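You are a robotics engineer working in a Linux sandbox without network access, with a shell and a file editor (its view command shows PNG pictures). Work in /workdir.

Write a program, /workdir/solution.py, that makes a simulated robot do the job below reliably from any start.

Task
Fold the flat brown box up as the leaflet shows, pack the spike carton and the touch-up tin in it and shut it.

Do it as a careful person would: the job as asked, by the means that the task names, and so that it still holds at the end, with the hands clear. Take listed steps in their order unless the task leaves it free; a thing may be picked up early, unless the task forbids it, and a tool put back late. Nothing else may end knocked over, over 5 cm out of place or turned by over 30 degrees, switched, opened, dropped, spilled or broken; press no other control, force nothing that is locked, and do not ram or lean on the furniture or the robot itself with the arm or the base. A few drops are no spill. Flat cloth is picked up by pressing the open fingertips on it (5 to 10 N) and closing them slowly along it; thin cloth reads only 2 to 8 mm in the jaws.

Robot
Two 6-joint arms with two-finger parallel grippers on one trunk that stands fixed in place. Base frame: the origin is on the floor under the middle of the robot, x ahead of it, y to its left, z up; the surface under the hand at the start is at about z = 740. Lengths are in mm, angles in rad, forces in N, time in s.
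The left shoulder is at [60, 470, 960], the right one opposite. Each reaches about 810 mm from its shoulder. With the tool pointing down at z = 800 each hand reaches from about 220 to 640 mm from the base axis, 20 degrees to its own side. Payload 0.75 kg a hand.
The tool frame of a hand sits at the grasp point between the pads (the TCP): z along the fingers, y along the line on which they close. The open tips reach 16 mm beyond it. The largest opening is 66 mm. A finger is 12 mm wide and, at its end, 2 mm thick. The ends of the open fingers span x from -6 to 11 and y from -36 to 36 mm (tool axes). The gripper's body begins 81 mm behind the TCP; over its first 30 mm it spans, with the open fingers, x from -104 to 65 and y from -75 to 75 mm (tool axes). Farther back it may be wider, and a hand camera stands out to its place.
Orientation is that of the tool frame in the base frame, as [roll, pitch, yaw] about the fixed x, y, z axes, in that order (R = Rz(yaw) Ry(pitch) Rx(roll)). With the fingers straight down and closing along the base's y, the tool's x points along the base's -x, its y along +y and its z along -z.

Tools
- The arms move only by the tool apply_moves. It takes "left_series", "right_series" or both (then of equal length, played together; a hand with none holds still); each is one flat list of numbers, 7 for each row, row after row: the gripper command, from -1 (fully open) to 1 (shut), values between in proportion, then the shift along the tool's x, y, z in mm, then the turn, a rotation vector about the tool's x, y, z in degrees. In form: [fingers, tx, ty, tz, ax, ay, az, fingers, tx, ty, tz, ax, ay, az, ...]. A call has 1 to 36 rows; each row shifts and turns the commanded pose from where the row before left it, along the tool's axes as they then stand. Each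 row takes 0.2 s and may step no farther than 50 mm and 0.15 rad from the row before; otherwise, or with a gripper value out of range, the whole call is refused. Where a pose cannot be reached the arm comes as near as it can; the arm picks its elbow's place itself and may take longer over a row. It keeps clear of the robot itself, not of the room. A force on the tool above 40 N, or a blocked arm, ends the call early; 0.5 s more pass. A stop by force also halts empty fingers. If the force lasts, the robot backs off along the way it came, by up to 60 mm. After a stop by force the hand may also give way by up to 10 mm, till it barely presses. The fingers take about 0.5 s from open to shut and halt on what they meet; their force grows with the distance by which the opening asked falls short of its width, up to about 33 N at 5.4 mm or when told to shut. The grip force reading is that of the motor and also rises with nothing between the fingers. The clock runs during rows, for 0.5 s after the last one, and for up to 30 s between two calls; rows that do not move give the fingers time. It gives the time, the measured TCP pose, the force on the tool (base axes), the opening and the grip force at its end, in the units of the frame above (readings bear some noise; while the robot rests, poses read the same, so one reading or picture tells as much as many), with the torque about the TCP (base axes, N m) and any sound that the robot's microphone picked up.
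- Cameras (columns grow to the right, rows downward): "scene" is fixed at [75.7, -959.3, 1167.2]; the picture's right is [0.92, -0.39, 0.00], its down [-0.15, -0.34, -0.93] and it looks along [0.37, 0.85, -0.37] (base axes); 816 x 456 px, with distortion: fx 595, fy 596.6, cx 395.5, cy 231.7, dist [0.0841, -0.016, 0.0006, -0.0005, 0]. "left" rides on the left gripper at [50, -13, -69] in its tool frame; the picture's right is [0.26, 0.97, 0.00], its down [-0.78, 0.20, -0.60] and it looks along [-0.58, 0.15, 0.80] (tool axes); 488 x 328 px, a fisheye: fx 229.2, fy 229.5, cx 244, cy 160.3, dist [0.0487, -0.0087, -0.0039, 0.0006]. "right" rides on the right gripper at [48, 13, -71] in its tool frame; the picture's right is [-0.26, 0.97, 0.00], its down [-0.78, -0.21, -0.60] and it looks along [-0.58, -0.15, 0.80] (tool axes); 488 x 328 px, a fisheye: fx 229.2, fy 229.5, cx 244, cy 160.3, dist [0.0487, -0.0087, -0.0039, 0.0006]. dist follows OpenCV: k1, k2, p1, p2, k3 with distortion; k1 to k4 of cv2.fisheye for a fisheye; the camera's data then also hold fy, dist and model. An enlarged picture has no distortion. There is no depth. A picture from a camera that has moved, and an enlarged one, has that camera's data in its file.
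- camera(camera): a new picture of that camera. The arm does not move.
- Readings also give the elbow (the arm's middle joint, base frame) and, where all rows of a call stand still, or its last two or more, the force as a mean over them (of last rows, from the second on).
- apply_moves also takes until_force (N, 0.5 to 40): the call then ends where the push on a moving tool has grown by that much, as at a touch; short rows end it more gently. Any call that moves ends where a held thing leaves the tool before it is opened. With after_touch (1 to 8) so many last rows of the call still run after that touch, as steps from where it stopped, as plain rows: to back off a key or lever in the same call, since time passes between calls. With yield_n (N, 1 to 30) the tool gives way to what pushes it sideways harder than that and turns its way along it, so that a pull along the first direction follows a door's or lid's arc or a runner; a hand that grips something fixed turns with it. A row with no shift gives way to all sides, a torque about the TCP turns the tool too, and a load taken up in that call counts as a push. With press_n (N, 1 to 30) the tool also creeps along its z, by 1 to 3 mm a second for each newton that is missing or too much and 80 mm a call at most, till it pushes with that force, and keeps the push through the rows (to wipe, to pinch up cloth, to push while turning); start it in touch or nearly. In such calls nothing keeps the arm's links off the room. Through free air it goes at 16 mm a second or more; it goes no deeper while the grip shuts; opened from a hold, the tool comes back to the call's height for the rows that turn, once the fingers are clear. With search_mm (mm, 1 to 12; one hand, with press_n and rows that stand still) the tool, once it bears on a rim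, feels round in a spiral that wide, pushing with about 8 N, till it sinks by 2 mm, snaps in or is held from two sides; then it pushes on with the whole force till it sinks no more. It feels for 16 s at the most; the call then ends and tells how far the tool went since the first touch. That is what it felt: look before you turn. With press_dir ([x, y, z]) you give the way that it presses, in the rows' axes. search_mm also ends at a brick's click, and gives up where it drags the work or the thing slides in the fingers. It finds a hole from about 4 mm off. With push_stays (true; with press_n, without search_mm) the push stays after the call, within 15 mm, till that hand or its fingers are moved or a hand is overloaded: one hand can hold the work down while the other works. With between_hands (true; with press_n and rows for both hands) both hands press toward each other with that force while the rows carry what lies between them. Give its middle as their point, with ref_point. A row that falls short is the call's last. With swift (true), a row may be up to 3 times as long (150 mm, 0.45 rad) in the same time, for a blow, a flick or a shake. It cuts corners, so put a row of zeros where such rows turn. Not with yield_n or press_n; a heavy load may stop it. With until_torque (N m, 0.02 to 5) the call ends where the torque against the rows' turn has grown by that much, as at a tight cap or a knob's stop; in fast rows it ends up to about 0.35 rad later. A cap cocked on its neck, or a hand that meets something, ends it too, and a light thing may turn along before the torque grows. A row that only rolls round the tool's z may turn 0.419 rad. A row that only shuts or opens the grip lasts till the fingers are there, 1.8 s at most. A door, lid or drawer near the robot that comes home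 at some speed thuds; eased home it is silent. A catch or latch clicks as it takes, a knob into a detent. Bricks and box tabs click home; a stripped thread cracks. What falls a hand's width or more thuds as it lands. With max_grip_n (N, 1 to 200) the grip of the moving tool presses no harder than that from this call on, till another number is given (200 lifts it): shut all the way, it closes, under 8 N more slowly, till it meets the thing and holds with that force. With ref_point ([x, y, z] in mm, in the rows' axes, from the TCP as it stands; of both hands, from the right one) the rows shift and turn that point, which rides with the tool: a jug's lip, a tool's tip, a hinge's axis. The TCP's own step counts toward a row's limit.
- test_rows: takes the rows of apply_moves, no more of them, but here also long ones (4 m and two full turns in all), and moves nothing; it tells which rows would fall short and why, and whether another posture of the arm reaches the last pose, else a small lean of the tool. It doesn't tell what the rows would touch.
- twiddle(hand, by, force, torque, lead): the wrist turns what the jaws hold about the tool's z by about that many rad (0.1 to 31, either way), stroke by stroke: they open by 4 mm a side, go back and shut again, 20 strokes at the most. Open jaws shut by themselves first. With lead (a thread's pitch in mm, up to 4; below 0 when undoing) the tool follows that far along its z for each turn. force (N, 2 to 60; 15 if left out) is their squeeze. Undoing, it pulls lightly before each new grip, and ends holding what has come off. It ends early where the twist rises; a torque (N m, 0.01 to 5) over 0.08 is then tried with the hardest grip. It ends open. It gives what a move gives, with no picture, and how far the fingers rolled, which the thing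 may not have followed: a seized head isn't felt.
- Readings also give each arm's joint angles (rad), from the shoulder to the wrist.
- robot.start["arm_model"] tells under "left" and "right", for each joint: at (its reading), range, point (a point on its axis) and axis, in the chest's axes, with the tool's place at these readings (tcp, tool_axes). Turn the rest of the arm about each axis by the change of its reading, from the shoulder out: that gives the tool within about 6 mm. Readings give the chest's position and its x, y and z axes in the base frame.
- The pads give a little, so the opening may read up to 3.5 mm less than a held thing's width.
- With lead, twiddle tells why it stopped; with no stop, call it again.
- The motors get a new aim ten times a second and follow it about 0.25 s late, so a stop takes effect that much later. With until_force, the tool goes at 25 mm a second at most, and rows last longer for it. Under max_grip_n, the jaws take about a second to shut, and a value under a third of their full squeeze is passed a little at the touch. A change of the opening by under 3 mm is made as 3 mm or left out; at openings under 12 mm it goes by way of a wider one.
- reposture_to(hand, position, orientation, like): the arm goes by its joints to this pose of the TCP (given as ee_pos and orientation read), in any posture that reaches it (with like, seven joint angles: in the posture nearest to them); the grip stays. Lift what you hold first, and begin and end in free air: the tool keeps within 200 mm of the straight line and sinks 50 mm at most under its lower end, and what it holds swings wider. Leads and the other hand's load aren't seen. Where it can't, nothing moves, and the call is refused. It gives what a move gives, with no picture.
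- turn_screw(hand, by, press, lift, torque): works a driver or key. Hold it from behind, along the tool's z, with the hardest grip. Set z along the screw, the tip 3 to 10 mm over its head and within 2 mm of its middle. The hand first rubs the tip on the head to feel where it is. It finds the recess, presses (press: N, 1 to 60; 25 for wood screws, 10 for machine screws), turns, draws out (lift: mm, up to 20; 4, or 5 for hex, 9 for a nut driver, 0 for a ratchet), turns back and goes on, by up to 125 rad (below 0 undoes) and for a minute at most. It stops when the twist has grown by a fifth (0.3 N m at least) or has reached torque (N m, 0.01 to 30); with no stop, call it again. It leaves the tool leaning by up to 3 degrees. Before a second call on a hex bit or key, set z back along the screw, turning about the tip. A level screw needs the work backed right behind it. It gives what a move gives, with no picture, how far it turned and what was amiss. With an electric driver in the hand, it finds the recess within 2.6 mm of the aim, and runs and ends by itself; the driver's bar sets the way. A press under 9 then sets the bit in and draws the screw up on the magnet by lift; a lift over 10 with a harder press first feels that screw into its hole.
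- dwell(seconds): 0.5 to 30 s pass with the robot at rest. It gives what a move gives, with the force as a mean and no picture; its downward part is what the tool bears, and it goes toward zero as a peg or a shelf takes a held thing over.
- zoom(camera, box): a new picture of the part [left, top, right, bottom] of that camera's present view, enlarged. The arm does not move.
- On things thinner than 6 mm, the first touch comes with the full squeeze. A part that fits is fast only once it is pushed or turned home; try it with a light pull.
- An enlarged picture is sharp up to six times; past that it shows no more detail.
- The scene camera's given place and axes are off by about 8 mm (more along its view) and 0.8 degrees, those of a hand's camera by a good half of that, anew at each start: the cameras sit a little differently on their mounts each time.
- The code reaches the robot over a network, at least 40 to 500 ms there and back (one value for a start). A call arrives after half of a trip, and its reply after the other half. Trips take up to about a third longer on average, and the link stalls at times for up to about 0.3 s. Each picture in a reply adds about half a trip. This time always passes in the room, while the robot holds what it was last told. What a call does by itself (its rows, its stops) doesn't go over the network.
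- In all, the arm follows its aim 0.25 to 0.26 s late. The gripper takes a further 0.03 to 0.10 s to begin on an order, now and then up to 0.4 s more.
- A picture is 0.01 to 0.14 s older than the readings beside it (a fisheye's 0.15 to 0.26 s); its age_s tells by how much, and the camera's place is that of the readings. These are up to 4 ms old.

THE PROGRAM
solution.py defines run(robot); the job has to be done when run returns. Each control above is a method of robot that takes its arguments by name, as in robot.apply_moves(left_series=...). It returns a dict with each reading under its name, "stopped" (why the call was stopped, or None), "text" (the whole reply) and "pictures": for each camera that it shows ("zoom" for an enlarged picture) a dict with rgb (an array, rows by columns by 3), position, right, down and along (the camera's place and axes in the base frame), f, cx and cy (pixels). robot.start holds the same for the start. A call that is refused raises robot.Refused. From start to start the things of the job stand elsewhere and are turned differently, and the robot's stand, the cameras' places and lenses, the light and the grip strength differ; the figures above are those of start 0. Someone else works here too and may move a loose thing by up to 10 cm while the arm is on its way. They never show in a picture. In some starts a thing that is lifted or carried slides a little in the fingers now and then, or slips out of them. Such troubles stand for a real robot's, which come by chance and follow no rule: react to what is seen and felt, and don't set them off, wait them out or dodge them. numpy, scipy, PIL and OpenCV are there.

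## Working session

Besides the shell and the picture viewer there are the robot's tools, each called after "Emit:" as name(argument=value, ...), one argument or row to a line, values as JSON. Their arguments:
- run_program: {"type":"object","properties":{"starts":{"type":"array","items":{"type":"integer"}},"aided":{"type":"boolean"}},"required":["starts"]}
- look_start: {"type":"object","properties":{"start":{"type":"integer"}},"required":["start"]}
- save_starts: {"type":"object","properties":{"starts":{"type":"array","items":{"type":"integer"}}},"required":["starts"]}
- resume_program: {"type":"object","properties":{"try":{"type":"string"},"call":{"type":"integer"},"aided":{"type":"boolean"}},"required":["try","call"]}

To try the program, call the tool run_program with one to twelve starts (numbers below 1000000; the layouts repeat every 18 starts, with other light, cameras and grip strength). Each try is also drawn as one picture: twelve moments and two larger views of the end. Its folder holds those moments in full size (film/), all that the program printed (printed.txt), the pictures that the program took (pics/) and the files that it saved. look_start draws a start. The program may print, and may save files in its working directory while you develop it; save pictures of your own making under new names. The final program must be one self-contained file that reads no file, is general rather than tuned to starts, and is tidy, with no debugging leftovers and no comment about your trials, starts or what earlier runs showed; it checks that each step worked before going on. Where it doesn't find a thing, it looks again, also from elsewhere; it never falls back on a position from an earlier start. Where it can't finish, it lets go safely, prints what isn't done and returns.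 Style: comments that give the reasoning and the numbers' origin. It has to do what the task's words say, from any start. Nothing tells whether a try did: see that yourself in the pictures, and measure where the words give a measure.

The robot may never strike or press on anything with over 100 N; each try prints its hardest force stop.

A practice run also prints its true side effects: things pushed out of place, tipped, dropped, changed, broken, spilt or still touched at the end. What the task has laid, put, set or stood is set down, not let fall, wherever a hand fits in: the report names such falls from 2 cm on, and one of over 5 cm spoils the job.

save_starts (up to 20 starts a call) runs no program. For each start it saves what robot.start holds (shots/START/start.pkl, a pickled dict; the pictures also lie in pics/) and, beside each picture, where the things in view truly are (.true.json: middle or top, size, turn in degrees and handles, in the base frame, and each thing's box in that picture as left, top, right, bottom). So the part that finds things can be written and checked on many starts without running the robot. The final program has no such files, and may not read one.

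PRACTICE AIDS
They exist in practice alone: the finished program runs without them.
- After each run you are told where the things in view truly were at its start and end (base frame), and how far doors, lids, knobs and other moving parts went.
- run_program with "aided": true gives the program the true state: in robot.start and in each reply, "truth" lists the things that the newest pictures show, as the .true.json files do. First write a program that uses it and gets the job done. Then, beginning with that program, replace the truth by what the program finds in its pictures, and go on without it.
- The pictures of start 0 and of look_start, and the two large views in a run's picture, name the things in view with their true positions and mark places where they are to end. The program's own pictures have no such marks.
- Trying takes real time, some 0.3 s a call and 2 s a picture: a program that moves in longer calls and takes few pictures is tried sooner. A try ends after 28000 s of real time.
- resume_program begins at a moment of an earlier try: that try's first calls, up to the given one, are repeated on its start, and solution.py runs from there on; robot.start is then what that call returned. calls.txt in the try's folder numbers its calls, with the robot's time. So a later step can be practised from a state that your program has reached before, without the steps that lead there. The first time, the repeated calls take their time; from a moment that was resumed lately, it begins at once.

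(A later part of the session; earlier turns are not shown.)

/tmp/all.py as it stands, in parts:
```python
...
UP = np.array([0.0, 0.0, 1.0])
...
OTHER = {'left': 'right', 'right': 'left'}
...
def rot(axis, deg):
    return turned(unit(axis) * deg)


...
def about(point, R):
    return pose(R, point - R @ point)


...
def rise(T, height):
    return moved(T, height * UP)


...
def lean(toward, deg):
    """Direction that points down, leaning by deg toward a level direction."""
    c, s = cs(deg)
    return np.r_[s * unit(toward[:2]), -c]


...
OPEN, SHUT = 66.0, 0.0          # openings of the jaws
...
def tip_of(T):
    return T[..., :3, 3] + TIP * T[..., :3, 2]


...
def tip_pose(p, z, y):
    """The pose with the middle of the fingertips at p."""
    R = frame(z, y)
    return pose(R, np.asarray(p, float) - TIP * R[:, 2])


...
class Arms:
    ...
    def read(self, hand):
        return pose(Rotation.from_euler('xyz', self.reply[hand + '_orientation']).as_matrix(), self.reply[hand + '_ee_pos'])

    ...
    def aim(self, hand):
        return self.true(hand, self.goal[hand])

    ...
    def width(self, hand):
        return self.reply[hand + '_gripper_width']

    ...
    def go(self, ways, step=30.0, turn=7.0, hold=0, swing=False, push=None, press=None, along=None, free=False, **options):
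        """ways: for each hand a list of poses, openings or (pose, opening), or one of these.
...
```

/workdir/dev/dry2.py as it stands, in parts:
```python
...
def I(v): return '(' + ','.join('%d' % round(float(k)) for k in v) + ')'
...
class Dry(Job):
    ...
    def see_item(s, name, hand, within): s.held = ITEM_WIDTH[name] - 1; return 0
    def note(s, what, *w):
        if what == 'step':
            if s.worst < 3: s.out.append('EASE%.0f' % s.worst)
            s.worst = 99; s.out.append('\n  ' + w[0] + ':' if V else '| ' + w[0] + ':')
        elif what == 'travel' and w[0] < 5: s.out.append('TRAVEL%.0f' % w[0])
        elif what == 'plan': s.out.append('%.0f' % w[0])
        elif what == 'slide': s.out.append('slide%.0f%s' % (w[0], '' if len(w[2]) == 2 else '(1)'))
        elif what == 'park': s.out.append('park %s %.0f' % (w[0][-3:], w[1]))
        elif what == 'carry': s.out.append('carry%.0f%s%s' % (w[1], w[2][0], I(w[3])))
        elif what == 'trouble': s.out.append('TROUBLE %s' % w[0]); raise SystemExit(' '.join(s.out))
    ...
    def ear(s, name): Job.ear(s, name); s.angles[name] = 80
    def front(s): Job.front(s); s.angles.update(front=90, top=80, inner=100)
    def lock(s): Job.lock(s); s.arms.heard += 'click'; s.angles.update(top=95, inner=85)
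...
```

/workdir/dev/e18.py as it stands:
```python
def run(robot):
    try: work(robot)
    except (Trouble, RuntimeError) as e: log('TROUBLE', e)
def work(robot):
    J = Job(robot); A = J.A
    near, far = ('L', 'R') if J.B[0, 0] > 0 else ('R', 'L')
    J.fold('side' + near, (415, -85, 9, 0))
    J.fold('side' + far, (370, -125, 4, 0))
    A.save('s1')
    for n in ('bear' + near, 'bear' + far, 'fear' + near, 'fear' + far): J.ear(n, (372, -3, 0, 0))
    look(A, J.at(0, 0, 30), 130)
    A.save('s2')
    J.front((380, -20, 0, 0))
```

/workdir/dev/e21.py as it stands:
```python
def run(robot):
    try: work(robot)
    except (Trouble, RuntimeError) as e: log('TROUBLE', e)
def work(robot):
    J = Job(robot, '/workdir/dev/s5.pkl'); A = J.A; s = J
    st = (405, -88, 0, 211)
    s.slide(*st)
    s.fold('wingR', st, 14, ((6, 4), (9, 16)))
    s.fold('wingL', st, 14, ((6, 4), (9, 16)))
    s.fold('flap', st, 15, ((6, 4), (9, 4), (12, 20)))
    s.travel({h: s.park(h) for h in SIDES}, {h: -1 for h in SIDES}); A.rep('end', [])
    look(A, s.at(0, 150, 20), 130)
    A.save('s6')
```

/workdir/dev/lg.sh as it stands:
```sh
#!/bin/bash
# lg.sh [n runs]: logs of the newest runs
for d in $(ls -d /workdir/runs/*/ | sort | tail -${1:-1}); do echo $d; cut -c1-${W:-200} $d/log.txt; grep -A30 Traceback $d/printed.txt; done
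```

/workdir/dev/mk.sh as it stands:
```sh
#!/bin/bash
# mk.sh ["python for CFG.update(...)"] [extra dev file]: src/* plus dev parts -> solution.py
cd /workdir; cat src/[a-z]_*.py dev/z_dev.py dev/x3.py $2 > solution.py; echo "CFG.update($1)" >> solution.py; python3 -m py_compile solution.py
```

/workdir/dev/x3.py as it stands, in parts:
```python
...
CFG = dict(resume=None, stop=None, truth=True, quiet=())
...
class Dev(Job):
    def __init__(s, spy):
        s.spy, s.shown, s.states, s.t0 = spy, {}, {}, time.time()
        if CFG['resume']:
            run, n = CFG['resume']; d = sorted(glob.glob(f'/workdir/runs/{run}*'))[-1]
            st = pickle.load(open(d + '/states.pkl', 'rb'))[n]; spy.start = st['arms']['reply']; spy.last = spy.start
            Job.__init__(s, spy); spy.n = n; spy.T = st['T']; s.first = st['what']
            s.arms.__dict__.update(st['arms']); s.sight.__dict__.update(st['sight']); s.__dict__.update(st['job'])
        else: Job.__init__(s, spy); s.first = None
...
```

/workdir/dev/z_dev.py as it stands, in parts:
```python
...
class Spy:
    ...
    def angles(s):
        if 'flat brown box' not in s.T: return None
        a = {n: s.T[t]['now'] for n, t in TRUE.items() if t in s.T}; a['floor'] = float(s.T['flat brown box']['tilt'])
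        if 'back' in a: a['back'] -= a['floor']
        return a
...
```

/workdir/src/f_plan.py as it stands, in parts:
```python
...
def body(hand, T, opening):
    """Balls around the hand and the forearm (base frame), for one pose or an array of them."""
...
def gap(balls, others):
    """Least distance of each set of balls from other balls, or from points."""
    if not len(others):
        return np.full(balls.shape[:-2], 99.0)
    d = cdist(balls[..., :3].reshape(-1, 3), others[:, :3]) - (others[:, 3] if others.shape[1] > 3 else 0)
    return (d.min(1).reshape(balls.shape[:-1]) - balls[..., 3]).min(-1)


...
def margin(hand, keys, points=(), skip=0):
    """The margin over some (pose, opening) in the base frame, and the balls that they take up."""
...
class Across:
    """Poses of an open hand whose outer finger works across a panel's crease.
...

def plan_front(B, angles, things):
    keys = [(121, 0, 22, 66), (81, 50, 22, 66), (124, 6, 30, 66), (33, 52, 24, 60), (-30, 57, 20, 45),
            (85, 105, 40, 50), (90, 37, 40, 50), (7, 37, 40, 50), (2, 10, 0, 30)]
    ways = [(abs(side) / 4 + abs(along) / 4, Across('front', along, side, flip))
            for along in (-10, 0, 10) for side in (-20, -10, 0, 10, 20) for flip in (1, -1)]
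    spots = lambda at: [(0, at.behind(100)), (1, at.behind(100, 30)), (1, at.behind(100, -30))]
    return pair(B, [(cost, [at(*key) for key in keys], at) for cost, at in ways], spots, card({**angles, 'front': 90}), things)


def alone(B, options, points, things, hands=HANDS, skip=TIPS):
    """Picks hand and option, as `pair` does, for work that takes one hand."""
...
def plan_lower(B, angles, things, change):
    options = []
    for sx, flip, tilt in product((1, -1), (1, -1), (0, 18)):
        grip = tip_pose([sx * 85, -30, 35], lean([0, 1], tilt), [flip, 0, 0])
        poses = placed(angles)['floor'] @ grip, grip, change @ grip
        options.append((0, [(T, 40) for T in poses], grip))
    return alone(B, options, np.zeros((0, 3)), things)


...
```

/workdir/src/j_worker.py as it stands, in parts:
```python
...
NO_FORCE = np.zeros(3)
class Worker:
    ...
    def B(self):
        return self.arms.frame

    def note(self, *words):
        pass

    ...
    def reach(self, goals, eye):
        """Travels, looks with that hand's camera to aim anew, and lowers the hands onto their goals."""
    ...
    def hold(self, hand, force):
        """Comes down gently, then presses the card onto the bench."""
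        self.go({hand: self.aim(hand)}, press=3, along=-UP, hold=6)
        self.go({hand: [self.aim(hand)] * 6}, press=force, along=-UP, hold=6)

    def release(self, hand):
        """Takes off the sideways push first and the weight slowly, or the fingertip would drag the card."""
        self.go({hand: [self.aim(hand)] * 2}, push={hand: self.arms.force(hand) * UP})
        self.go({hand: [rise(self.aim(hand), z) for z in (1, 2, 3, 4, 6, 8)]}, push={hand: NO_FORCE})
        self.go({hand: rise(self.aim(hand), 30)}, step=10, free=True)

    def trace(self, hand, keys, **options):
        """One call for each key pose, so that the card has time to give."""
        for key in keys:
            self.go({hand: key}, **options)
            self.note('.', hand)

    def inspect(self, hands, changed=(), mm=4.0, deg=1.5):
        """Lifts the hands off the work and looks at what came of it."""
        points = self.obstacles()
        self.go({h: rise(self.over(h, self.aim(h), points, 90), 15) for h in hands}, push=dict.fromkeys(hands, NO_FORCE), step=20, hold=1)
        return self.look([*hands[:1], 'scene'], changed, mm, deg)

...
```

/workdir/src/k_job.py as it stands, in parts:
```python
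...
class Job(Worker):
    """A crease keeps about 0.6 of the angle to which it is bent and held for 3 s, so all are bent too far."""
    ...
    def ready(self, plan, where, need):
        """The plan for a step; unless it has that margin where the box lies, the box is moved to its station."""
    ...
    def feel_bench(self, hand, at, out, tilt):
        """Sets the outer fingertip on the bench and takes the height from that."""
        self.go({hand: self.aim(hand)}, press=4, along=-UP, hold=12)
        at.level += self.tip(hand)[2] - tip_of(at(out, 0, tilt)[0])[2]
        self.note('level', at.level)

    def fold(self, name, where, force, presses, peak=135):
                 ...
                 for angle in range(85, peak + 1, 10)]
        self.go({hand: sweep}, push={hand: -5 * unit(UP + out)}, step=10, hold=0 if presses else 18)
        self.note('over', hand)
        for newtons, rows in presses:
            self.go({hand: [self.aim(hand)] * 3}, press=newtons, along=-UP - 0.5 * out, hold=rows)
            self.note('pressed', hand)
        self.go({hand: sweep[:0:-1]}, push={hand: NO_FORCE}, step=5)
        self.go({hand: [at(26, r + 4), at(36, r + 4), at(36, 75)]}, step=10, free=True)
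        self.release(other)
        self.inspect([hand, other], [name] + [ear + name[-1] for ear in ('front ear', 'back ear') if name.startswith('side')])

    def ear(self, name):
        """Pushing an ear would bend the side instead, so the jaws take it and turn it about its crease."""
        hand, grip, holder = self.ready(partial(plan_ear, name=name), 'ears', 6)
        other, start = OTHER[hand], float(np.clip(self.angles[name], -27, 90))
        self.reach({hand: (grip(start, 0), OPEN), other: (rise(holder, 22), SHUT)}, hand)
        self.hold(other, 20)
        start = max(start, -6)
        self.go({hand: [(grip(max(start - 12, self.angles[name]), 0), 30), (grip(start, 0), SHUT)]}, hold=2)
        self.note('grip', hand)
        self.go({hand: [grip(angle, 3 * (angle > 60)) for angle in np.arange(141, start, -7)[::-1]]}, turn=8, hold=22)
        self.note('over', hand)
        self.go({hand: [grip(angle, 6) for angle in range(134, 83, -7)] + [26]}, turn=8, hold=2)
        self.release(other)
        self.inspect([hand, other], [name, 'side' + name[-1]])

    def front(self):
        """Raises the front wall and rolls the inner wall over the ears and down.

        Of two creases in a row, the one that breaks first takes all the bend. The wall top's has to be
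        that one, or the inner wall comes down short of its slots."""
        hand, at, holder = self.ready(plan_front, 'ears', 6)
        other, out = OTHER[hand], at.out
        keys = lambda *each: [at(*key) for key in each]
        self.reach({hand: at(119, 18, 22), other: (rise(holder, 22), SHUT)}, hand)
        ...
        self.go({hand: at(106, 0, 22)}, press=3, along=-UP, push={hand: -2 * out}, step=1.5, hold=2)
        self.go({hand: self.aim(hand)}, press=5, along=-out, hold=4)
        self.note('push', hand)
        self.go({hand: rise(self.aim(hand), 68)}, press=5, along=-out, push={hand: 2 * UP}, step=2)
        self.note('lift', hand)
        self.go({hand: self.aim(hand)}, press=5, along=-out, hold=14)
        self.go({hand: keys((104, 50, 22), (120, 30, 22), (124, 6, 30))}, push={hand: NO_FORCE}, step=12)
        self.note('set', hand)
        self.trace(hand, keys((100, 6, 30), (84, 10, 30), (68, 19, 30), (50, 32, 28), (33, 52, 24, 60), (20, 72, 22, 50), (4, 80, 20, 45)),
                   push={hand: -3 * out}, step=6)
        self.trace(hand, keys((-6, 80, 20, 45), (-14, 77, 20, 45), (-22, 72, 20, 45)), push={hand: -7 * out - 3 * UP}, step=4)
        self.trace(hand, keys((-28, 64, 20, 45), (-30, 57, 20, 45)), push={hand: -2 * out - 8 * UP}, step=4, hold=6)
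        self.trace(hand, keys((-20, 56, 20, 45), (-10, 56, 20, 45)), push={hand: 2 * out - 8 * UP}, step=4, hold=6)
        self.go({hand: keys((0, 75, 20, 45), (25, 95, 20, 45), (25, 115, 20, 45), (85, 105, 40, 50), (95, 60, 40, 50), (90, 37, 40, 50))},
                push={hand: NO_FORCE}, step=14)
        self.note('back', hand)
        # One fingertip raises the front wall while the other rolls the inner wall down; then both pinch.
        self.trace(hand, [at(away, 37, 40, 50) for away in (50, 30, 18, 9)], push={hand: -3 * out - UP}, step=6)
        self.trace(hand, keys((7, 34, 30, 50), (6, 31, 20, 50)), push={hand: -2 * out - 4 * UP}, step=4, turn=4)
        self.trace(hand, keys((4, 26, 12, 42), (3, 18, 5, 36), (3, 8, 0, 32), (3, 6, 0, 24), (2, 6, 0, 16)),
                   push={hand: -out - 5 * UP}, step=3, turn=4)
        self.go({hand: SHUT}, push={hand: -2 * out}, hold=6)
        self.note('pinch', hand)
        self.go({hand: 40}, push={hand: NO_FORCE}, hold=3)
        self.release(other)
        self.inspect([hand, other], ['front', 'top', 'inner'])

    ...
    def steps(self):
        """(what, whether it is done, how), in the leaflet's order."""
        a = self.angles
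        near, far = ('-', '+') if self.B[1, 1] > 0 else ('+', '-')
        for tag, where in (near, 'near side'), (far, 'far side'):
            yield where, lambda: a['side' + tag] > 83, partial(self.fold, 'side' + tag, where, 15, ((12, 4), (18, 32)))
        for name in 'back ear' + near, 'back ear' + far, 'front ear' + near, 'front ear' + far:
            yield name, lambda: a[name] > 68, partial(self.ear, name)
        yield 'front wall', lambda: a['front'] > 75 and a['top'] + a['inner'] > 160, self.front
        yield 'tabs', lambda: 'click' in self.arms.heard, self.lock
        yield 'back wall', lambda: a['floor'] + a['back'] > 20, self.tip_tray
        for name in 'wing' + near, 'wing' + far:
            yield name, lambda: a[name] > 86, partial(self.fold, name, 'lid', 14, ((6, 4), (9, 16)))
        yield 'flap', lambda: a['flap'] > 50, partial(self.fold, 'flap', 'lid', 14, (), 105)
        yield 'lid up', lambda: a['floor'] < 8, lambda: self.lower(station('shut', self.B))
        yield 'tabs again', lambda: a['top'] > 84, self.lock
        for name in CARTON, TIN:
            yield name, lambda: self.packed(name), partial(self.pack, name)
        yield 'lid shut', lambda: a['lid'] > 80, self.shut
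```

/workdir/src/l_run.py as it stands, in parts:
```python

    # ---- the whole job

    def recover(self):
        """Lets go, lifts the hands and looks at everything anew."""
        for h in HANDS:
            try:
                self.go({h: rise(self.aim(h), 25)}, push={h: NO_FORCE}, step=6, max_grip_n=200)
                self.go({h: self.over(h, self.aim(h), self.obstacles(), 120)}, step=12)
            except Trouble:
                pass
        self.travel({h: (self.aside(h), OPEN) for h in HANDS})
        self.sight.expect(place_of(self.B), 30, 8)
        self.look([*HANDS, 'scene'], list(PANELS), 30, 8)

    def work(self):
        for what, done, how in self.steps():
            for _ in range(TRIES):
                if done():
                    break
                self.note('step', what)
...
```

```bash
cd /workdir; sed -n '/def front/,/def [a-z]*(s/p' dev/job.py | head -70; grep -n "front" dev/e21.py dev/e18.py | head
```

```text
    def front(s, station):
        A = s.A; m, plan = s.ready(s.plan_front, station, 8)
        h, L, Hd = plan; o = OTHER[h]; d = L.d; log('== front', 'margin %.0f' % m, h, L.name)
        s.travel({h: L(119, 18, 22), o: rise(Hd, 22)}, {h: -1, o: 1})
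        s.hold(o, 22)
        s.go(**{h: A.aim[h]}, press=4, along=-UPV, hold=12); z = s.tip(h)[2] - xf(L(107, 0, 22), [0, 0, TIP])[2]
        M = lambda *k, **kw: rise(L(*k, **kw), z); log('   table at %.1f' % z)
        K = lambda *keys: [(M(*k), jaws(k[3])) for k in keys]
        s.go(**{h: M(106, 0, 22)}, press=3, along=-UPV, push={h: -2 * d}, step=1.5, hold=2); A.rep('edge')
        s.go(**{h: A.aim[h]}, press=5, along=-d, hold=4); A.rep('push')
        s.go(**{h: rise(A.aim[h], 68)}, press=5, along=-d, push={h: 2 * UPV}, step=2); A.rep('lift', [h])
        s.go(**{h: A.aim[h]}, press=5, along=-d, hold=14); A.rep('held', [h])
        s.go(**{h: [M(104, 50, 22), M(120, 30, 22), M(124, 6, 30)]}, push={h: [0, 0, 0]}, step=12); A.rep('set', [h])
        if A.T['inner wall']['centre'][2] < 746: raise Trouble('slipped')
        s.steps(h, 'up', K((100, 6, 30, 66), (84, 10, 30, 66), (68, 19, 30, 66), (50, 32, 28, 66), (33, 52, 24, 60), (20, 72, 22, 50), (4, 80, 20, 45)), push={h: -3 * d}, step=6)
        s.steps(h, 'break', K((-6, 80, 20, 45), (-14, 77, 20, 45), (-22, 72, 20, 45)), push={h: -7 * d - 3 * UPV}, step=4)
        s.steps(h, 'break', K((-28, 64, 20, 45), (-30, 57, 20, 45)), push={h: -2 * d - 8 * UPV}, step=4, hold=6)
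        look(A, s.at(0, -60, 40), 110)
        s.steps(h, 'back', K((-20, 56, 20, 45), (-10, 56, 20, 45)), push={h: 2 * d - 8 * UPV}, step=4, hold=6)
        s.go(**{h: [M(0, 75, 20, 45), M(25, 95, 20, 45), M(25, 115, 20, 45), M(85, 105, 40, 50), (M(95, 60, 40, 50), jaws(50)), M(90, 37, 40, 50)]}, push={h: [0, 0, 0]}, step=14); A.rep('back', [h])
        A.save('s3'); s.roll(h, M, d)
    def roll(s, h, M, d):
dev/e18.py:13:    J.front((380, -20, 0, 0))
```

```bash
cd /workdir; ls runs/072_start2 runs/072_start2/film | head -30; sed -n '150,156p' runs/072_start2/calls.txt | cut -c1-400; cat runs/072_start2/printed.txt | head
```

```text
runs/072_start2:
calls.txt
film
film.png
log.txt
pics
printed.txt
shots.pkl
solution.py
states.pkl

runs/072_start2/film:
00_0s.png
01_24s.png
02_62s.png
03_83s.png
04_125s.png
05_158s.png
06_215s.png
07_256s.png
08_342s.png
09_417s.png
10_543s.png
11_547s.png
150 292.3 s apply_moves
151 294.3 s apply_moves
152 297.3 s apply_moves
153 298.4 s apply_moves
154 300.1 s apply_moves
155 301.9 s apply_moves
156 303.5 s apply_moves
```

```bash
cd /workdir; python3 - <<'EOF'
p='src/f_plan.py'; s=open(p).read()
s=s.replace('''def plan_front(B, angles, things):
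    keys = [(121, 0, 22, 66), (81, 50, 22, 66), (124, 6, 30, 66),''','''def side_grip(sx, y, tilt, flip):
    """The jaws around a standing side, leaning along it."""
    return tip_pose([sx * 85, y, 35], lean([0, 1], tilt), [flip, 0, 0])


def plan_prise(B, angles, things):
    """One hand grips a side; the other works on the front wall's edge near that side, lest the tray twist."""
    hand, best = 'left' if B[1, 1] < 0 else 'right', (-15.0, None)
    for sx in 1, -1:
        ways = [Across('front', -58 * sx, side, flip) for side in (0, -10, 10, -20, 20) for flip in (1, -1)]
        keys = lambda at: [at(114, 3, 36), at(87, 4, 36), at(51, 60, 36)]
        m, front = alone(B, [(abs(at.side) / 4, keys(at), at) for at in ways], np.zeros((0, 3)), things, [hand])
        if front:
            taken = np.vstack([body(hand, B @ T, opening) for T, opening in keys(front[1])])
            for y, tilt, flip in product((-30, 0), (0, -12, -24, -36), (1, -1)):
                grip = side_grip(sx, y, tilt, flip)
                k, balls = margin(OTHER[hand], [(B @ grip, 40), (B @ rise(grip, 30), 40)], things)
                if k > best[0]:
                    best = max(best, (min(m, k, gap(balls, taken) - 10), (*front, grip)), key=lambda entry: entry[0])
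    return best


def plan_front(B, angles, things):
    keys = [(124, 6, 30, 66),''')
s=s.replace("        grip = tip_pose([sx * 85, -30, 35], lean([0, 1], tilt), [flip, 0, 0])\n","        grip = side_grip(sx, -30, tilt, flip)\n")
open(p,'w').write(s)
p='src/k_job.py'; s=open(p).read()
a=s.index("    def front(self):"); b=s.index("        self.trace(hand, keys((100, 6, 30)")
s=s[:a]+'''    def prise(self):
        """Gives the front wall its first bend.

        With three creases in a row it would buckle under a push that is hard enough to lift it by friction.
        So one hand lifts the tray while the other puts a fingertip under the edge."""
        hand, at, grip = self.ready(plan_prise, 'ears', 6)
        other = OTHER[hand]
        self.reach({hand: at(116, 14, 36), other: (rise(grip, 30), 40)}, hand)
        self.go({other: grip}, step=10, free=True)
        self.go({other: SHUT}, hold=2)
        self.note('grip', other)
        self.go({hand: at(114, 4, 36), other: about(np.array([0, 200.0, 0]), rot([1, 0, 0], -6)) @ grip}, step=5, free=True)
        self.note('raised', hand, other)
        self.go({hand: at(88, 4, 36)}, step=8)
        self.note('under', hand)
        self.go({other: grip}, step=5)
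        self.go({other: [self.aim(other)] * 3}, press=10, along=-UP, hold=4)
        self.note('down', hand, other)
        self.trace(hand, [at(*key, 36) for key in ((82, 16), (74, 32), (63, 47), (50, 60))], push={hand: 2 * (UP - at.out)}, step=4)
        self.go({hand: self.aim(hand)}, hold=10)
        self.note('held', hand, other)
        self.go({hand: [at(*key, 36) for key in ((74, 32), (90, 16), (122, 14))]}, push={hand: NO_FORCE}, step=10)
        self.go({other: [self.aim(other)] * 3 + [40]}, push={other: NO_FORCE}, hold=2)
        self.inspect([hand, other], ['front', 'top', 'inner'])

    def front(self):
        """Raises the front wall and rolls the inner wall over the ears and down.

        Of two creases in a row, the one that breaks first takes all the bend. The wall top's has to be
        that one, or the inner wall comes down short of its slots."""
        hand, at, holder = self.ready(plan_front, 'ears', 6)
        other, out = OTHER[hand], at.out
        keys = lambda *each: [at(*key) for key in each]
        self.reach({hand: at(124, 14, 30), other: (rise(holder, 22), SHUT)}, hand)
        self.hold(other, 22)
        self.feel_bench(hand, at, 124, 30)
        self.go({hand: at(124, 6, 30)}, push={hand: NO_FORCE})
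'''+s[b:]
s=s.replace("        yield 'front wall',","        yield 'front bent', lambda: a['front'] > 10, self.prise\n        yield 'front wall',")
s=s.replace("self.hold(other, 20)","self.hold(other, 15)")
open(p,'w').write(s)
p='src/j_worker.py'; s=open(p).read()
s=s.replace("press=force, along=-UP, hold=6)\n","press=force, along=-UP, hold=6)\n        self.note('hold', hand)\n")
open(p,'w').write(s)
p='src/l_run.py'; s=open(p).read()
s=s.replace('''            try:
                self.go({h: rise(self.aim(h), 25)}, push={h: NO_FORCE}, step=6, max_grip_n=200)
''','''            try:
                if self.arms.opening[h] == SHUT and self.arms.width(h) > 1:
                    self.go({h: min(self.arms.width(h) + 24, OPEN)}, hold=2, max_grip_n=200)
                self.go({h: rise(self.aim(h), 25)}, push={h: NO_FORCE}, step=6)
''')
open(p,'w').write(s)
p='dev/dry2.py'; s=open(p).read()
s=s.replace("    def front(s):","    def prise(s): Job.prise(s); s.angles.update(front=22)\n    def front(s):")
s=s.replace("    def note(s, what, *w):\n","    def note(s, what, *w):\n        if what == 'plan' and V and w[1]: s.out.append(str([k if isinstance(k, str) else (I(k.origin), k.side) if isinstance(k, Across) else I(tip_of(k)) + I(100 * k[:3, 2]) if isinstance(k, np.ndarray) and k.shape == (4, 4) else '' for k in w[1]]))\n")
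open(p,'w').write(s)
p='dev/x3.py'; s=open(p).read()
s=s.replace("s.first = st['what']","s.first = CFG.get('first', st['what'])")
open(p,'w').write(s)
EOF
python3 dev/dry2.py 3,2 v | grep front
```

```text
  front ear+: ['left', '', '(-25,40,3)(34,-23,-91)'] 9 
  front ear-: slide33 ['left', '', '(0,55,3)(0,-69,-72)'] 17 
  front bent: ['left', ('(-58,-82,0)', 0), '(-85,-30,35)(0,-59,-81)'] 35 
  front wall: ['left', ('(-10,-82,0)', 20), '(-10,18,3)(0,-59,-81)'] 10 
  front ear-: ['right', '', '(0,55,3)(0,-69,-72)'] 17 
  front ear+: ['right', '', '(0,55,3)(0,-69,-72)'] 17 
  front bent: ['right', ('(58,-82,0)', 0), '(85,-30,35)(0,-59,-81)'] 35 
  front wall: ['right', ('(0,-82,0)', -10), '(0,18,3)(0,-69,-72)'] 15 
```

```bash
cd /workdir; dev/mk.sh "resume=('071',143),first='front bent',stop='back wall'"
```

```text
(no output)
```

Emit:
resume_program(
  try="071_start3",
  call=143,
  aided=true,
)

```text
start 3: the program ran to its end; ended at 467 s after 88 calls; force stops 0; side effects: none; picture: runs/073_start3/film.png
truly, at the start (base frame, mm): flat brown box middle [442.0, 9.0, 742.0], turned -164.0 degrees; spike carton middle [620.0, 271.0, 750.0], turned 24.0 degrees; flat brown box inside top [442.0, 8.0, 743.0], turned -164.0 degrees; touch-up tin middle [347.0, 264.0, 750.0], turned 120.0 degrees; flat brown box right side middle [333.0, -23.0, 742.0], turned to -0.0 degrees (shut 90.0, open 0.0); flat brown box right front ear middle [303.0, 81.0, 742.0], turned to -0.0 degrees (shut 90.0, open 0.0); flat brown box right back ear middle [364.0, -126.0, 742.0], turned to -0.0 degrees (shut 90.0, open 0.0); flat brown box inner wall middle [395.0, 170.0, 742.0], turned to 0.0 degrees (shut 90.0, open 0.0); flat brown box wall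 top middle [403.0, 142.0, 742.0], turned to -0.0 degrees (shut 90.0, open 0.0); flat brown box front wall middle [411.0, 113.0, 742.0], turned to 0.0 degrees (shut 90.0, open 0.0); flat brown box back wall middle [473.0, -94.0, 742.0], turned to -0.1 degrees (shut 90.0, open 0.0); flat brown box right lid wing middle [404.0, -225.0, 741.0], turned to -0.0 degrees (shut 90.0, open 0.0); flat brown box left front ear middle [520.0, 144.0, 742.0], turned to -0.0 degrees (shut 90.0, open 0.0); flat brown box left side middle [551.0, 41.0, 742.0], turned to -0.0 degrees (shut 90.0, open 0.0); flat brown box lid middle [502.0, -193.0, 741.0], turned to 0.1 degrees (shut 90.0, open 0.0); flat brown box left back ear middle [581.0, -62.0, 742.0], turned to -0.0 degrees (shut 90.0, open 0.0)
truly, at the end (base frame, mm): flat brown box middle [372.0, 5.0, 742.0], turned -177.0 degrees; spike carton middle [620.0, 271.0, 750.0], turned 24.0 degrees; flat brown box inside top [373.0, 3.0, 743.0], turned -177.0 degrees; touch-up tin middle [347.0, 264.0, 750.0], turned 120.0 degrees; flat brown box wall top middle [368.0, 83.0, 796.0], turned to 70.2 degrees (shut 90.0, open 0.0); flat brown box inner wall middle [369.0, 79.0, 771.0], turned to 106.2 degrees (shut 90.0, open 0.0); flat brown box front wall middle [368.0, 87.0, 768.0], turned to 89.6 degrees (shut 90.0, open 0.0); flat brown box right front ear middle [311.0, 80.0, 768.0], turned to 89.6 degrees (shut 90.0, open 0.0); flat brown box left side middle [459.0, 9.0, 768.0], turned to 90.0 degrees (shut 90.0, open 0.0); flat brown box right side middle [286.0, 1.0, 768.0], turned to 90.0 degrees (shut 90.0, open 0.0); flat brown box left back ear middle [435.0, -76.0, 768.0], turned to 77.6 degrees (shut 90.0, open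 0.0); flat brown box right back ear middle [319.0, -80.0, 768.0], turned to 81.6 degrees (shut 90.0, open 0.0); flat brown box lid flap middle [388.0, -304.0, 742.0], turned to 0.3 degrees (shut 90.0, open 0.0); flat brown box back wall middle [378.0, -103.0, 742.0], turned to -0.1 degrees (shut 90.0, open 0.0); blue spike middle [503.0, -434.0, 785.0], turned -81.0 degrees; flat brown box lid middle [383.0, -206.0, 741.0], turned to 0.0 degrees (shut 90.0, open 0.0)
truly, parts that move: flat brown box right side turns from 90 (shut) to 0 (open) degrees: -0 at the start, -0 to 160.7 on the way, 90 at the end; flat brown box right front ear turns from 90 (shut) to 0 (open) degrees: -0 at the start, -77.1 to 139.6 on the way, 89.6 at the end; flat brown box right back ear turns from 90 (shut) to 0 (open) degrees: -0 at the start, -77.1 to 141.6 on the way, 81.6 at the end; flat brown box inner wall turns from 90 (shut) to 0 (open) degrees: 0 at the start, 0 to 109.3 on the way, 106.2 at the end; flat brown box wall top turns from 90 (shut) to 0 (open) degrees: -0 at the start, -0 to 97.5 on the way, 70.2 at the end; flat brown box front wall turns from 90 (shut) to 0 (open) degrees: 0 at the start, -0.1 to 91.2 on the way, 89.6 at the end; flat brown box back wall turns from 90 (shut) to 0 (open) degrees: -0.1 at the start, -1.6 to 2 on the way, -0.1 at the end; flat brown box right lid wing turns from 90 (shut) to 0 (open) degrees: -0 at the start, -0 to 0.4 on the way, 0.4 at the end
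```

```bash
cd /workdir; dev/lg.sh
```

```text
/workdir/runs/073_start3/

143 ==== front bent  t=313 real=0
143 plan m=32 left along(-58,-82) side10 flip1 | S+=89 S-=89 fe+=81 fe-=80 be+=82 be-=80 box(370,3,-178) ton(620,271,750,24,0) tin(347,264,750,0,0)
145 look l 0.93/87 err(-1,1,1) d(0,0,0) | 
148 grip R(-84,-30,34)(1,0,-1) w2 f(8,7,2) | box(368,4,-178)d(2,-1,0)
149 raised L(-65,-169,22)(-2,-1,-1) w66 f(4,-2,3) R(-87,-27,58)(-2,-1,-1) w2 f(-9,-7,-4) | BW=-4 L=2 S-=87 T=6 box(372,5,-178)d(-4,-1,0)
150 under L(-62,-140,24)(1,2,1) w66 f(4,-3,2) | 
152 down L(-63,-140,23)(0,2,0) w66 f(4,-3,1) R(-86,-24,34)(-1,6,0) w2 f(5,6,14) | FW=10 WT=6 IW=5 BW=0 L=0 T=0 box(370,-2,-178)d(2,7,0)
153 . L(-64,-134,37)(0,2,2) w66 f(0,-3,-4) | FW=14 WT=9 IW=8
154 . L(-64,-125,53)(0,4,2) w66 f(0,-1,-6) | FW=23
155 . L(-64,-115,67)(0,3,1) w66 f(-1,-2,-5) | FW=32
156 . L(-64,-101,80)(-1,4,2) w66 f(-1,-2,-4) | FW=47 WT=7 IW=6 S+=86 fe+=84 fe-=85
157 held L(-64,-100,81)(0,5,3) w66 f(-2,-1,-6) R(-87,-24,34)(-2,6,0) w2 f(2,3,13) | FW=49
162 look ls 1.00/84,1.00/159 err(-1,1,1) d(-1,5,0) | FW=23 WT=1 IW=1 fe+=81 fe-=80

162 ==== front wall  t=346 real=26
162 plan m=7 left along(-10,-82) side0 flip1 | 
165 look l 1.00/83 err(0,1,1) d(0,-1,0) | 
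168 hold R(-9,23,2)(1,5,0) w0 f(8,9,28) | 
169 level -0.9 | 
171 . L(-9,-147,29)(3,6,7) w66 f(3,-3,3) | 
172 . L(-10,-133,32)(2,4,6) w66 f(3,-4,2) | 
173 . L(-11,-116,42)(1,5,8) w66 f(4,-3,2) | FW=34 box(371,0,-178)d(-1,-2,0)
174 . L(-11,-99,54)(1,4,7) w66 f(4,-5,0) | FW=42 WT=6 IW=5 fe-=82
175 . L(-10,-84,69)(2,3,6) w60 f(3,-6,-2) | FW=61 WT=4 IW=2 S+=84 S-=85 fe+=85 fe-=85
176 . L(-10,-76,84)(2,2,3) w51 f(-1,-1,-5) | FW=75 fe+=87 fe-=87
177 . L(-10,-64,88)(2,0,2) w45 f(4,-7,-1) | FW=86 fe+=89 fe-=89
178 . L(-8,-52,89)(4,2,2) w45 f(2,-9,2) | FW=90 WT=10 IW=7 fe+=91
179 . L(-9,-45,86)(3,1,2) w46 f(4,-10,3) | WT=20 IW=11 fe+=99 fe-=100
180 . L(-8,-38,81)(4,1,2) w46 f(3,-10,3) | WT=38
181 . L(-8,-32,70)(4,1,-1) w44 f(3,-4,6) | WT=65 fe-=98
182 . L(-8,-31,64)(4,0,0) w45 f(4,-5,9) | WT=76 IW=14 S+=87 S-=87
183 . L(-8,-42,63)(4,-2,1) w44 f(-2,7,4) | FW=79 WT=89 IW=10 S+=88 S-=88 fe+=89 fe-=89
184 . L(-8,-53,64)(4,-2,1) w44 f(-1,5,4) | FW=68 WT=94
185 back L(-13,-153,55)(-1,0,3) w50 f(3,-3,3) | FW=51 WT=52 IW=2 fe+=86 fe-=86 box(372,0,-177)d(-1,0,1)
186 . L(-11,-109,57)(1,3,5) w50 f(4,-4,2) | FW=67 WT=54
187 . L(-10,-90,56)(2,2,4) w50 f(4,-5,3) | FW=80 WT=58 fe+=89 fe-=89
188 . L(-10,-77,55)(2,3,3) w50 f(4,-4,2) | FW=88
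189 . L(-10,-68,56)(2,3,3) w50 f(3,-4,3) | FW=90 WT=63
190 . L(-10,-66,47)(2,1,1) w50 f(3,-5,4) | WT=79 IW=6
191 . L(-10,-63,40)(2,1,1) w50 f(5,-5,4) | WT=92 IW=8 be-=78
192 . L(-10,-64,32)(2,1,2) w42 f(4,-5,6) | WT=98 IW=24 S-=90
194 . L(-11,-67,17)(1,0,-2) w34 f(3,-4,5) | IW=48
195 . L(-10,-69,4)(2,0,-3) w30 f(3,-5,3) | IW=60
196 . L(-9,-71,2)(3,2,-3) w26 f(-1,3,1) | WT=94 IW=67
197 . L(-9,-75,2)(3,0,-3) w17 f(-4,5,-3) | WT=75 IW=96 box(373,2,-177)d(-1,-2,0)
198 pinch L(-9,-79,2)(3,-4,-3) w8 f(-1,-3,-6) | WT=71 IW=109
205 look ls 1.00/44,1.00/165 err(0,1,0) d(-2,-2,0) | 

205 ==== tabs  t=420 real=138
205 plan m=30 left | 
207 look l 1.00/75 err(0,0,0) d(0,1,0) | 
209 press L(2,-63,54)(2,-3,0) w0 f(1,0,5) | 
210 press L(2,-62,53)(2,-3,0) w0 f(2,-2,10) | 
211 press L(3,-64,53)(2,-4,0) w0 f(-2,2,15) | IW=108 BW=-2
212 press L(3,-64,53)(2,-5,0) w0 f(1,1,21) | 
218 look ls 1.00/77,0.99/165 err(0,0,0) d(0,-1,0) | BW=0

218 ==== tabs  t=444 real=179
218 plan m=30 left | 
220 look l 1.00/77 err(0,0,0) d(0,0,0) | 
222 press L(2,-61,53)(1,-1,0) w0 f(1,-1,7) | 
223 press L(1,-62,53)(1,-2,0) w0 f(1,1,11) | 
224 press L(1,-64,53)(1,-4,0) w0 f(-1,2,15) | BW=-4 T=2
225 press L(2,-64,52)(1,-5,0) w0 f(-2,2,22) | IW=106
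231 look ls 1.00/100,1.00/158 err(0,1,0) d(0,-3,0) | BW=0 T=0 box(372,5,-177)d(1,-3,0)
Traceback (most recent call last):
  File "solution.py", line 1771, in run
    J.work(); log('DONE', J.status())
    ~~~~~~^^
  File "solution.py", line 1667, in work
    raise Trouble(f'not done: {what}')
<run_path>.Trouble: not done: tabs

end n=231 t=466 real=216
```

```bash
cd /workdir; python3 - <<'EOF'
p='src/k_job.py'; s=open(p).read()
a=s.index("        self.trace(hand, keys((4, 26, 12, 42)"); b=s.index("        self.release(other)\n        self.inspect([hand, other], ['front', 'top', 'inner'])")
s=s[:a]+'''        self.trace(hand, keys((4, 26, 12, 42), (3, 23, 5, 36), (3, 22, 0, 30), (3, 22, 0, 22)), push={hand: -out - 3 * UP}, step=3, turn=4)
        self.go({hand: SHUT}, push={hand: NO_FORCE}, hold=6, max_grip_n=18)
        self.note('pinch', hand)
        # Sliding down the pinched wall, the inner finger drags the tabs into their slots.
        for newtons, rows in (12, 4), (20, 10):
            self.go({hand: [self.aim(hand)] * 3}, press=newtons, along=-UP, hold=rows)
            self.note('drag', hand)
        self.go({hand: [self.aim(hand)] * 3}, push={hand: NO_FORCE})
        self.go({hand: 40}, hold=3, max_grip_n=200)
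        self.note('open', hand)
'''+s[b:]
s=s.replace("yield 'tabs', lambda: 'click' in self.arms.heard, self.lock","yield 'tabs', lambda: 'click' in self.arms.heard and a['top'] > 84, self.lock")
open(p,'w').write(s)
EOF
dev/mk.sh "resume=('071',143),first='front bent',stop='spike carton'"
```

```text
(no output)
```

Emit:
resume_program(
  try="071_start3",
  call=143,
  aided=true,
)

```text
start 3: the program ran to its end; ended at 505 s after 109 calls; force stops 0; side effects: none; picture: runs/074_start3/film.png
truly, at the start (base frame, mm): flat brown box middle [442.0, 9.0, 742.0], turned -164.0 degrees; spike carton middle [620.0, 271.0, 750.0], turned 24.0 degrees; flat brown box inside top [442.0, 8.0, 743.0], turned -164.0 degrees; touch-up tin middle [347.0, 264.0, 750.0], turned 120.0 degrees; flat brown box right side middle [333.0, -23.0, 742.0], turned to -0.0 degrees (shut 90.0, open 0.0); flat brown box right front ear middle [303.0, 81.0, 742.0], turned to -0.0 degrees (shut 90.0, open 0.0); flat brown box right back ear middle [364.0, -126.0, 742.0], turned to -0.0 degrees (shut 90.0, open 0.0); flat brown box inner wall middle [395.0, 170.0, 742.0], turned to 0.0 degrees (shut 90.0, open 0.0); flat brown box wall top middle [403.0, 142.0, 742.0], turned to -0.0 degrees (shut 90.0, open 0.0); flat brown box front wall middle [411.0, 113.0, 742.0], turned to 0.0 degrees (shut 90.0, open 0.0); flat brown box back wall middle [473.0, -94.0, 742.0], turned to -0.1 degrees (shut 90.0, open 0.0); flat brown box right lid wing middle [404.0, -225.0, 741.0], turned to -0.0 degrees (shut 90.0, open 0.0); flat brown box left front ear middle [520.0, 144.0, 742.0], turned to -0.0 degrees (shut 90.0, open 0.0); flat brown box left side middle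 [551.0, 41.0, 742.0], turned to -0.0 degrees (shut 90.0, open 0.0); flat brown box lid middle [502.0, -193.0, 741.0], turned to 0.1 degrees (shut 90.0, open 0.0); flat brown box left back ear middle [581.0, -62.0, 742.0], turned to -0.0 degrees (shut 90.0, open 0.0)
truly, at the end (base frame, mm): flat brown box middle [370.0, -7.0, 742.0], turned -179.0 degrees; spike carton middle [620.0, 271.0, 750.0], turned 24.0 degrees; flat brown box inside top [370.0, -9.0, 743.0], turned -179.0 degrees; touch-up tin middle [347.0, 264.0, 750.0], turned 120.0 degrees; flat brown box inner wall middle [368.0, 84.0, 804.0], turned to 38.5 degrees (shut 90.0, open 0.0); flat brown box wall top middle [368.0, 107.0, 786.0], turned to 57.0 degrees (shut 90.0, open 0.0); flat brown box left back ear middle [430.0, -90.0, 768.0], turned to 77.5 degrees (shut 90.0, open 0.0); flat brown box front wall middle [368.0, 91.0, 762.0], turned to 51.3 degrees (shut 90.0, open 0.0); flat brown box left front ear middle [426.0, 74.0, 768.0], turned to 87.3 degrees (shut 90.0, open 0.0); flat brown box left side middle [457.0, -5.0, 768.0], turned to 90.0 degrees (shut 90.0, open 0.0); flat brown box right back ear middle [315.0, -91.0, 768.0], turned to 81.2 degrees (shut 90.0, open 0.0); flat brown box right front ear middle [311.0, 71.0, 768.0], turned to 87.3 degrees (shut 90.0, open 0.0); flat brown box right side middle [284.0, -9.0, 768.0], turned to 90.0 degrees (shut 90.0, open 0.0); flat brown box back wall middle [373.0, -115.0, 742.0], turned to -0.0 degrees (shut 90.0, open 0.0); flat brown box lid middle [375.0, -218.0, 741.0], turned to 0.0 degrees (shut 90.0, open 0.0); flat brown box left lid wing middle [478.0, -219.0, 742.0], turned to 0.3 degrees (shut 90.0, open 0.0)
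truly, parts that move: flat brown box right side turns from 90 (shut) to 0 (open) degrees: -0 at the start, -0 to 90.3 on the way, 90 at the end; flat brown box right front ear turns from 90 (shut) to 0 (open) degrees: -0 at the start, -0 to 97.9 on the way, 87.3 at the end; flat brown box right back ear turns from 90 (shut) to 0 (open) degrees: -0 at the start, -0 to 81.8 on the way, 81.2 at the end; flat brown box inner wall turns from 90 (shut) to 0 (open) degrees: 0 at the start, 0 to 67.4 on the way, 38.5 at the end; flat brown box wall top turns from 90 (shut) to 0 (open) degrees: -0 at the start, -0 to 97.9 on the way, 57 at the end; flat brown box front wall turns from 90 (shut) to 0 (open) degrees: 0 at the start, 0 to 91.1 on the way, 51.3 at the end; flat brown box back wall turns from 90 (shut) to 0 (open) degrees: -0.1 at the start, -0.1 to 2.4 on the way, -0 at the end; flat brown box right lid wing turns from 90 (shut) to 0 (open) degrees: -0 at the start, -0 to 0.4 on the way, 0.4 at the end
```

```bash
cd /workdir; dev/lg.sh | awk '/^19[0-9] /{p=1} p'
```

```text
190 . L(-11,-67,47)(1,0,2) w50 f(3,-3,3) | WT=84 IW=5
191 . L(-11,-64,41)(1,0,2) w50 f(4,-6,3) | FW=90 WT=93
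192 . L(-11,-64,36)(1,1,6) w42 f(5,-5,5) | FW=88 WT=98 IW=18
194 . L(-14,-66,26)(-2,0,2) w35 f(1,-5,8) | IW=39
195 . L(-14,-69,22)(-2,0,1) w29 f(3,-6,5) | FW=90 IW=50
196 . L(-14,-73,21)(-2,1,0) w21 f(-7,8,-1) | IW=61
197 pinch L(-14,-73,21)(-2,0,0) w20 f(-5,6,-1) | 
198 drag L(-14,-74,21)(-2,0,0) w20 f(-1,-1,17) | IW=64
199 drag L(-14,-74,21)(-2,0,0) w20 f(2,-5,21) | box(373,2,-177)d(-2,-1,0)
201 open L(-14,-73,21)(-2,1,0) w40 f(-1,1,2) | WT=93 IW=54
207 look ls 1.00/109,0.99/158 err(0,1,0) d(1,2,-1) | FW=52 WT=57 IW=36 box(370,-2,-178)d(3,4,-1)

207 ==== front wall  t=426 real=164
207 plan m=8 left along(-10,-82) side0 flip1 | 
210 look l 1.00/61 err(0,2,0) d(0,0,0) | 
213 hold R(-10,22,2)(0,4,0) w0 f(4,5,28) | be-=78
214 level -0.0 | 
216 . L(-9,-146,29)(3,7,7) w66 f(3,-3,2) | 
217 . L(-12,-132,35)(0,5,8) w66 f(5,-6,6) | FW=67
218 . L(-11,-117,43)(1,4,7) w66 f(4,-4,2) | FW=76
219 . L(-9,-97,55)(3,5,8) w66 f(3,-4,1) | FW=60 WT=60
220 . L(-9,-80,72)(3,7,8) w60 f(3,-2,-1) | FW=52 WT=57
221 . L(-8,-73,88)(4,5,6) w50 f(0,0,-4) | 
222 . L(-7,-59,93)(5,6,6) w45 f(4,-5,0) | 
223 . L(2,-42,91)(14,12,4) w45 f(4,-5,0) | 
224 . L(2,-34,89)(14,13,5) w45 f(4,-5,1) | 
225 . L(4,-27,84)(16,12,4) w45 f(5,-5,1) | 
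226 . L(-6,-33,66)(6,-1,-6) w45 f(4,-5,1) | FW=48
227 . L(-7,-32,59)(5,-1,-6) w45 f(3,-4,2) | FW=45 fe+=87
228 . L(-15,-50,56)(-3,-10,-8) w45 f(-5,6,-3) | FW=31 fe-=87
229 . L(-15,-61,56)(-3,-11,-7) w45 f(-5,5,-2) | FW=27 WT=51 IW=34 fe+=85
230 back L(-13,-153,57)(-1,-1,4) w50 f(2,-2,2) | FW=39 WT=45 IW=29
231 . L(-10,-108,59)(2,4,6) w50 f(3,-4,1) | FW=50 WT=53 IW=32
232 . L(-9,-89,58)(3,3,5) w50 f(4,-4,2) | FW=59 WT=58 IW=35 fe+=87
233 . L(-11,-78,57)(1,2,4) w50 f(4,-6,3) | FW=69 fe-=88
234 . L(-11,-71,58)(1,1,5) w50 f(4,-6,3) | FW=80 fe+=89
235 . L(-11,-68,48)(1,-1,2) w50 f(4,-5,2) | WT=62 IW=37
236 . L(-10,-65,41)(2,-1,1) w50 f(4,-5,2) | WT=71 IW=41
237 . L(-12,-65,33)(0,0,3) w42 f(5,-6,2) | FW=85 WT=79 IW=46
238 . L(-12,-66,27)(0,0,2) w36 f(4,-6,3) | FW=87 WT=86 IW=51
239 . L(-12,-69,25)(0,0,3) w30 f(5,-5,3) | WT=93 IW=53 box(372,-1,-178)d(-2,-1,0)
241 . L(-13,-74,24)(-1,0,2) w19 f(-6,3,4) | FW=89 WT=94 IW=66
242 pinch L(-13,-74,24)(-1,0,2) w19 f(-2,1,-2) | 
243 drag L(-13,-74,24)(-1,0,0) w19 f(3,-4,12) | 
244 drag L(-13,-74,24)(-1,0,0) w19 f(1,0,21) | 
246 open L(-13,-72,24)(-1,1,0) w40 f(-2,1,2) | WT=89 IW=56
252 look ls 0.99/106,1.00/167 err(0,1,1) d(0,5,0) | FW=51 WT=57 IW=38 box(370,-7,-179)d(2,6,-1)
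Traceback (most recent call last):
  File "solution.py", line 1776, in run
    J.work(); log('DONE', J.status())
    ~~~~~~^^
  File "solution.py", line 1672, in work
    raise Trouble(f'not done: {what}')
<run_path>.Trouble: not done: front wall

end n=252 t=504 real=254
```

```bash
cd /workdir; python3 - <<'EOF'
p='src/k_job.py'; s=open(p).read()
a=s.index("        self.reach({hand: at(124, 14, 30)"); b=s.index("        # Sliding down the pinched wall")
s=s[:a]+'''        self.reach({hand: at(124, 14, 30), other: (rise(holder, 22), SHUT)}, hand)
        self.hold(other, 20)
        self.feel_bench(hand, at, 124, 30)
        self.go({hand: at(124, 6, 30)}, push={hand: NO_FORCE})
        if self.angles['top'] < 35:
            self.trace(hand, keys((84, 8, 30), (68, 17, 30), (50, 30, 28), (33, 50, 24, 60), (20, 72, 22, 50), (4, 80, 20, 45)),
                       push={hand: -3 * out}, step=6)
            self.trace(hand, keys((-6, 80, 20, 45), (-14, 77, 20, 45), (-22, 72, 20, 45)), push={hand: -7 * out - 3 * UP}, step=4)
            self.trace(hand, keys((-28, 64, 20, 45), (-30, 57, 20, 45)), push={hand: -2 * out - 8 * UP}, step=4, hold=4)
            self.trace(hand, keys((-20, 56, 20, 45), (-10, 56, 20, 45)), push={hand: 2 * out - 8 * UP}, step=4, hold=6)
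            self.go({hand: keys((0, 75, 20, 45), (25, 95, 20, 45), (25, 115, 20, 45), (85, 105, 40, 50))}, push={hand: NO_FORCE}, step=14)
        self.go({hand: keys((95, 60, 40, 50), (90, 37, 40, 50))}, step=14)
        self.note('back', hand)
        # One fingertip raises the front wall while the other rolls the inner wall down; then both pinch.
        self.trace(hand, [at(away, 36, 40, 50) for away in (30, 18, 9)], push={hand: -3 * out - UP}, step=6)
        self.trace(hand, keys((7, 34, 30, 50), (6, 31, 20, 50)), push={hand: -2 * out - 4 * UP}, step=4, turn=4)
        self.trace(hand, keys((4, 26, 12, 42), (3, 18, 5, 36), (3, 10, 0, 32), (3, 9, 0, 25)), push={hand: -out - 4 * UP}, step=3, turn=4)
        self.go({hand: keys((3, 10, 0, 20), (2, 11, 0, 14), (2, 12, 0, SHUT))}, push={hand: NO_FORCE}, hold=5)
        self.note('pinch', hand)
        self.go({hand: SHUT}, hold=2, max_grip_n=14)
        self.note('eased', hand)
'''+s[b:]
s=s.replace("for newtons, rows in (12, 4), (20, 10):\n            self.go({hand: [self.aim(hand)] * 3}, press=newtons, along=-UP, hold=rows)\n            self.note('drag'","for newtons, rows in (10, 4), (18, 8):\n            self.go({hand: [self.aim(hand)] * 3}, press=newtons, along=-UP, hold=rows)\n            self.note('drag'")
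open(p,'w').write(s)
EOF
dev/mk.sh "resume=('071',143),first='front bent',stop='spike carton'"
```

```text
(no output)
```

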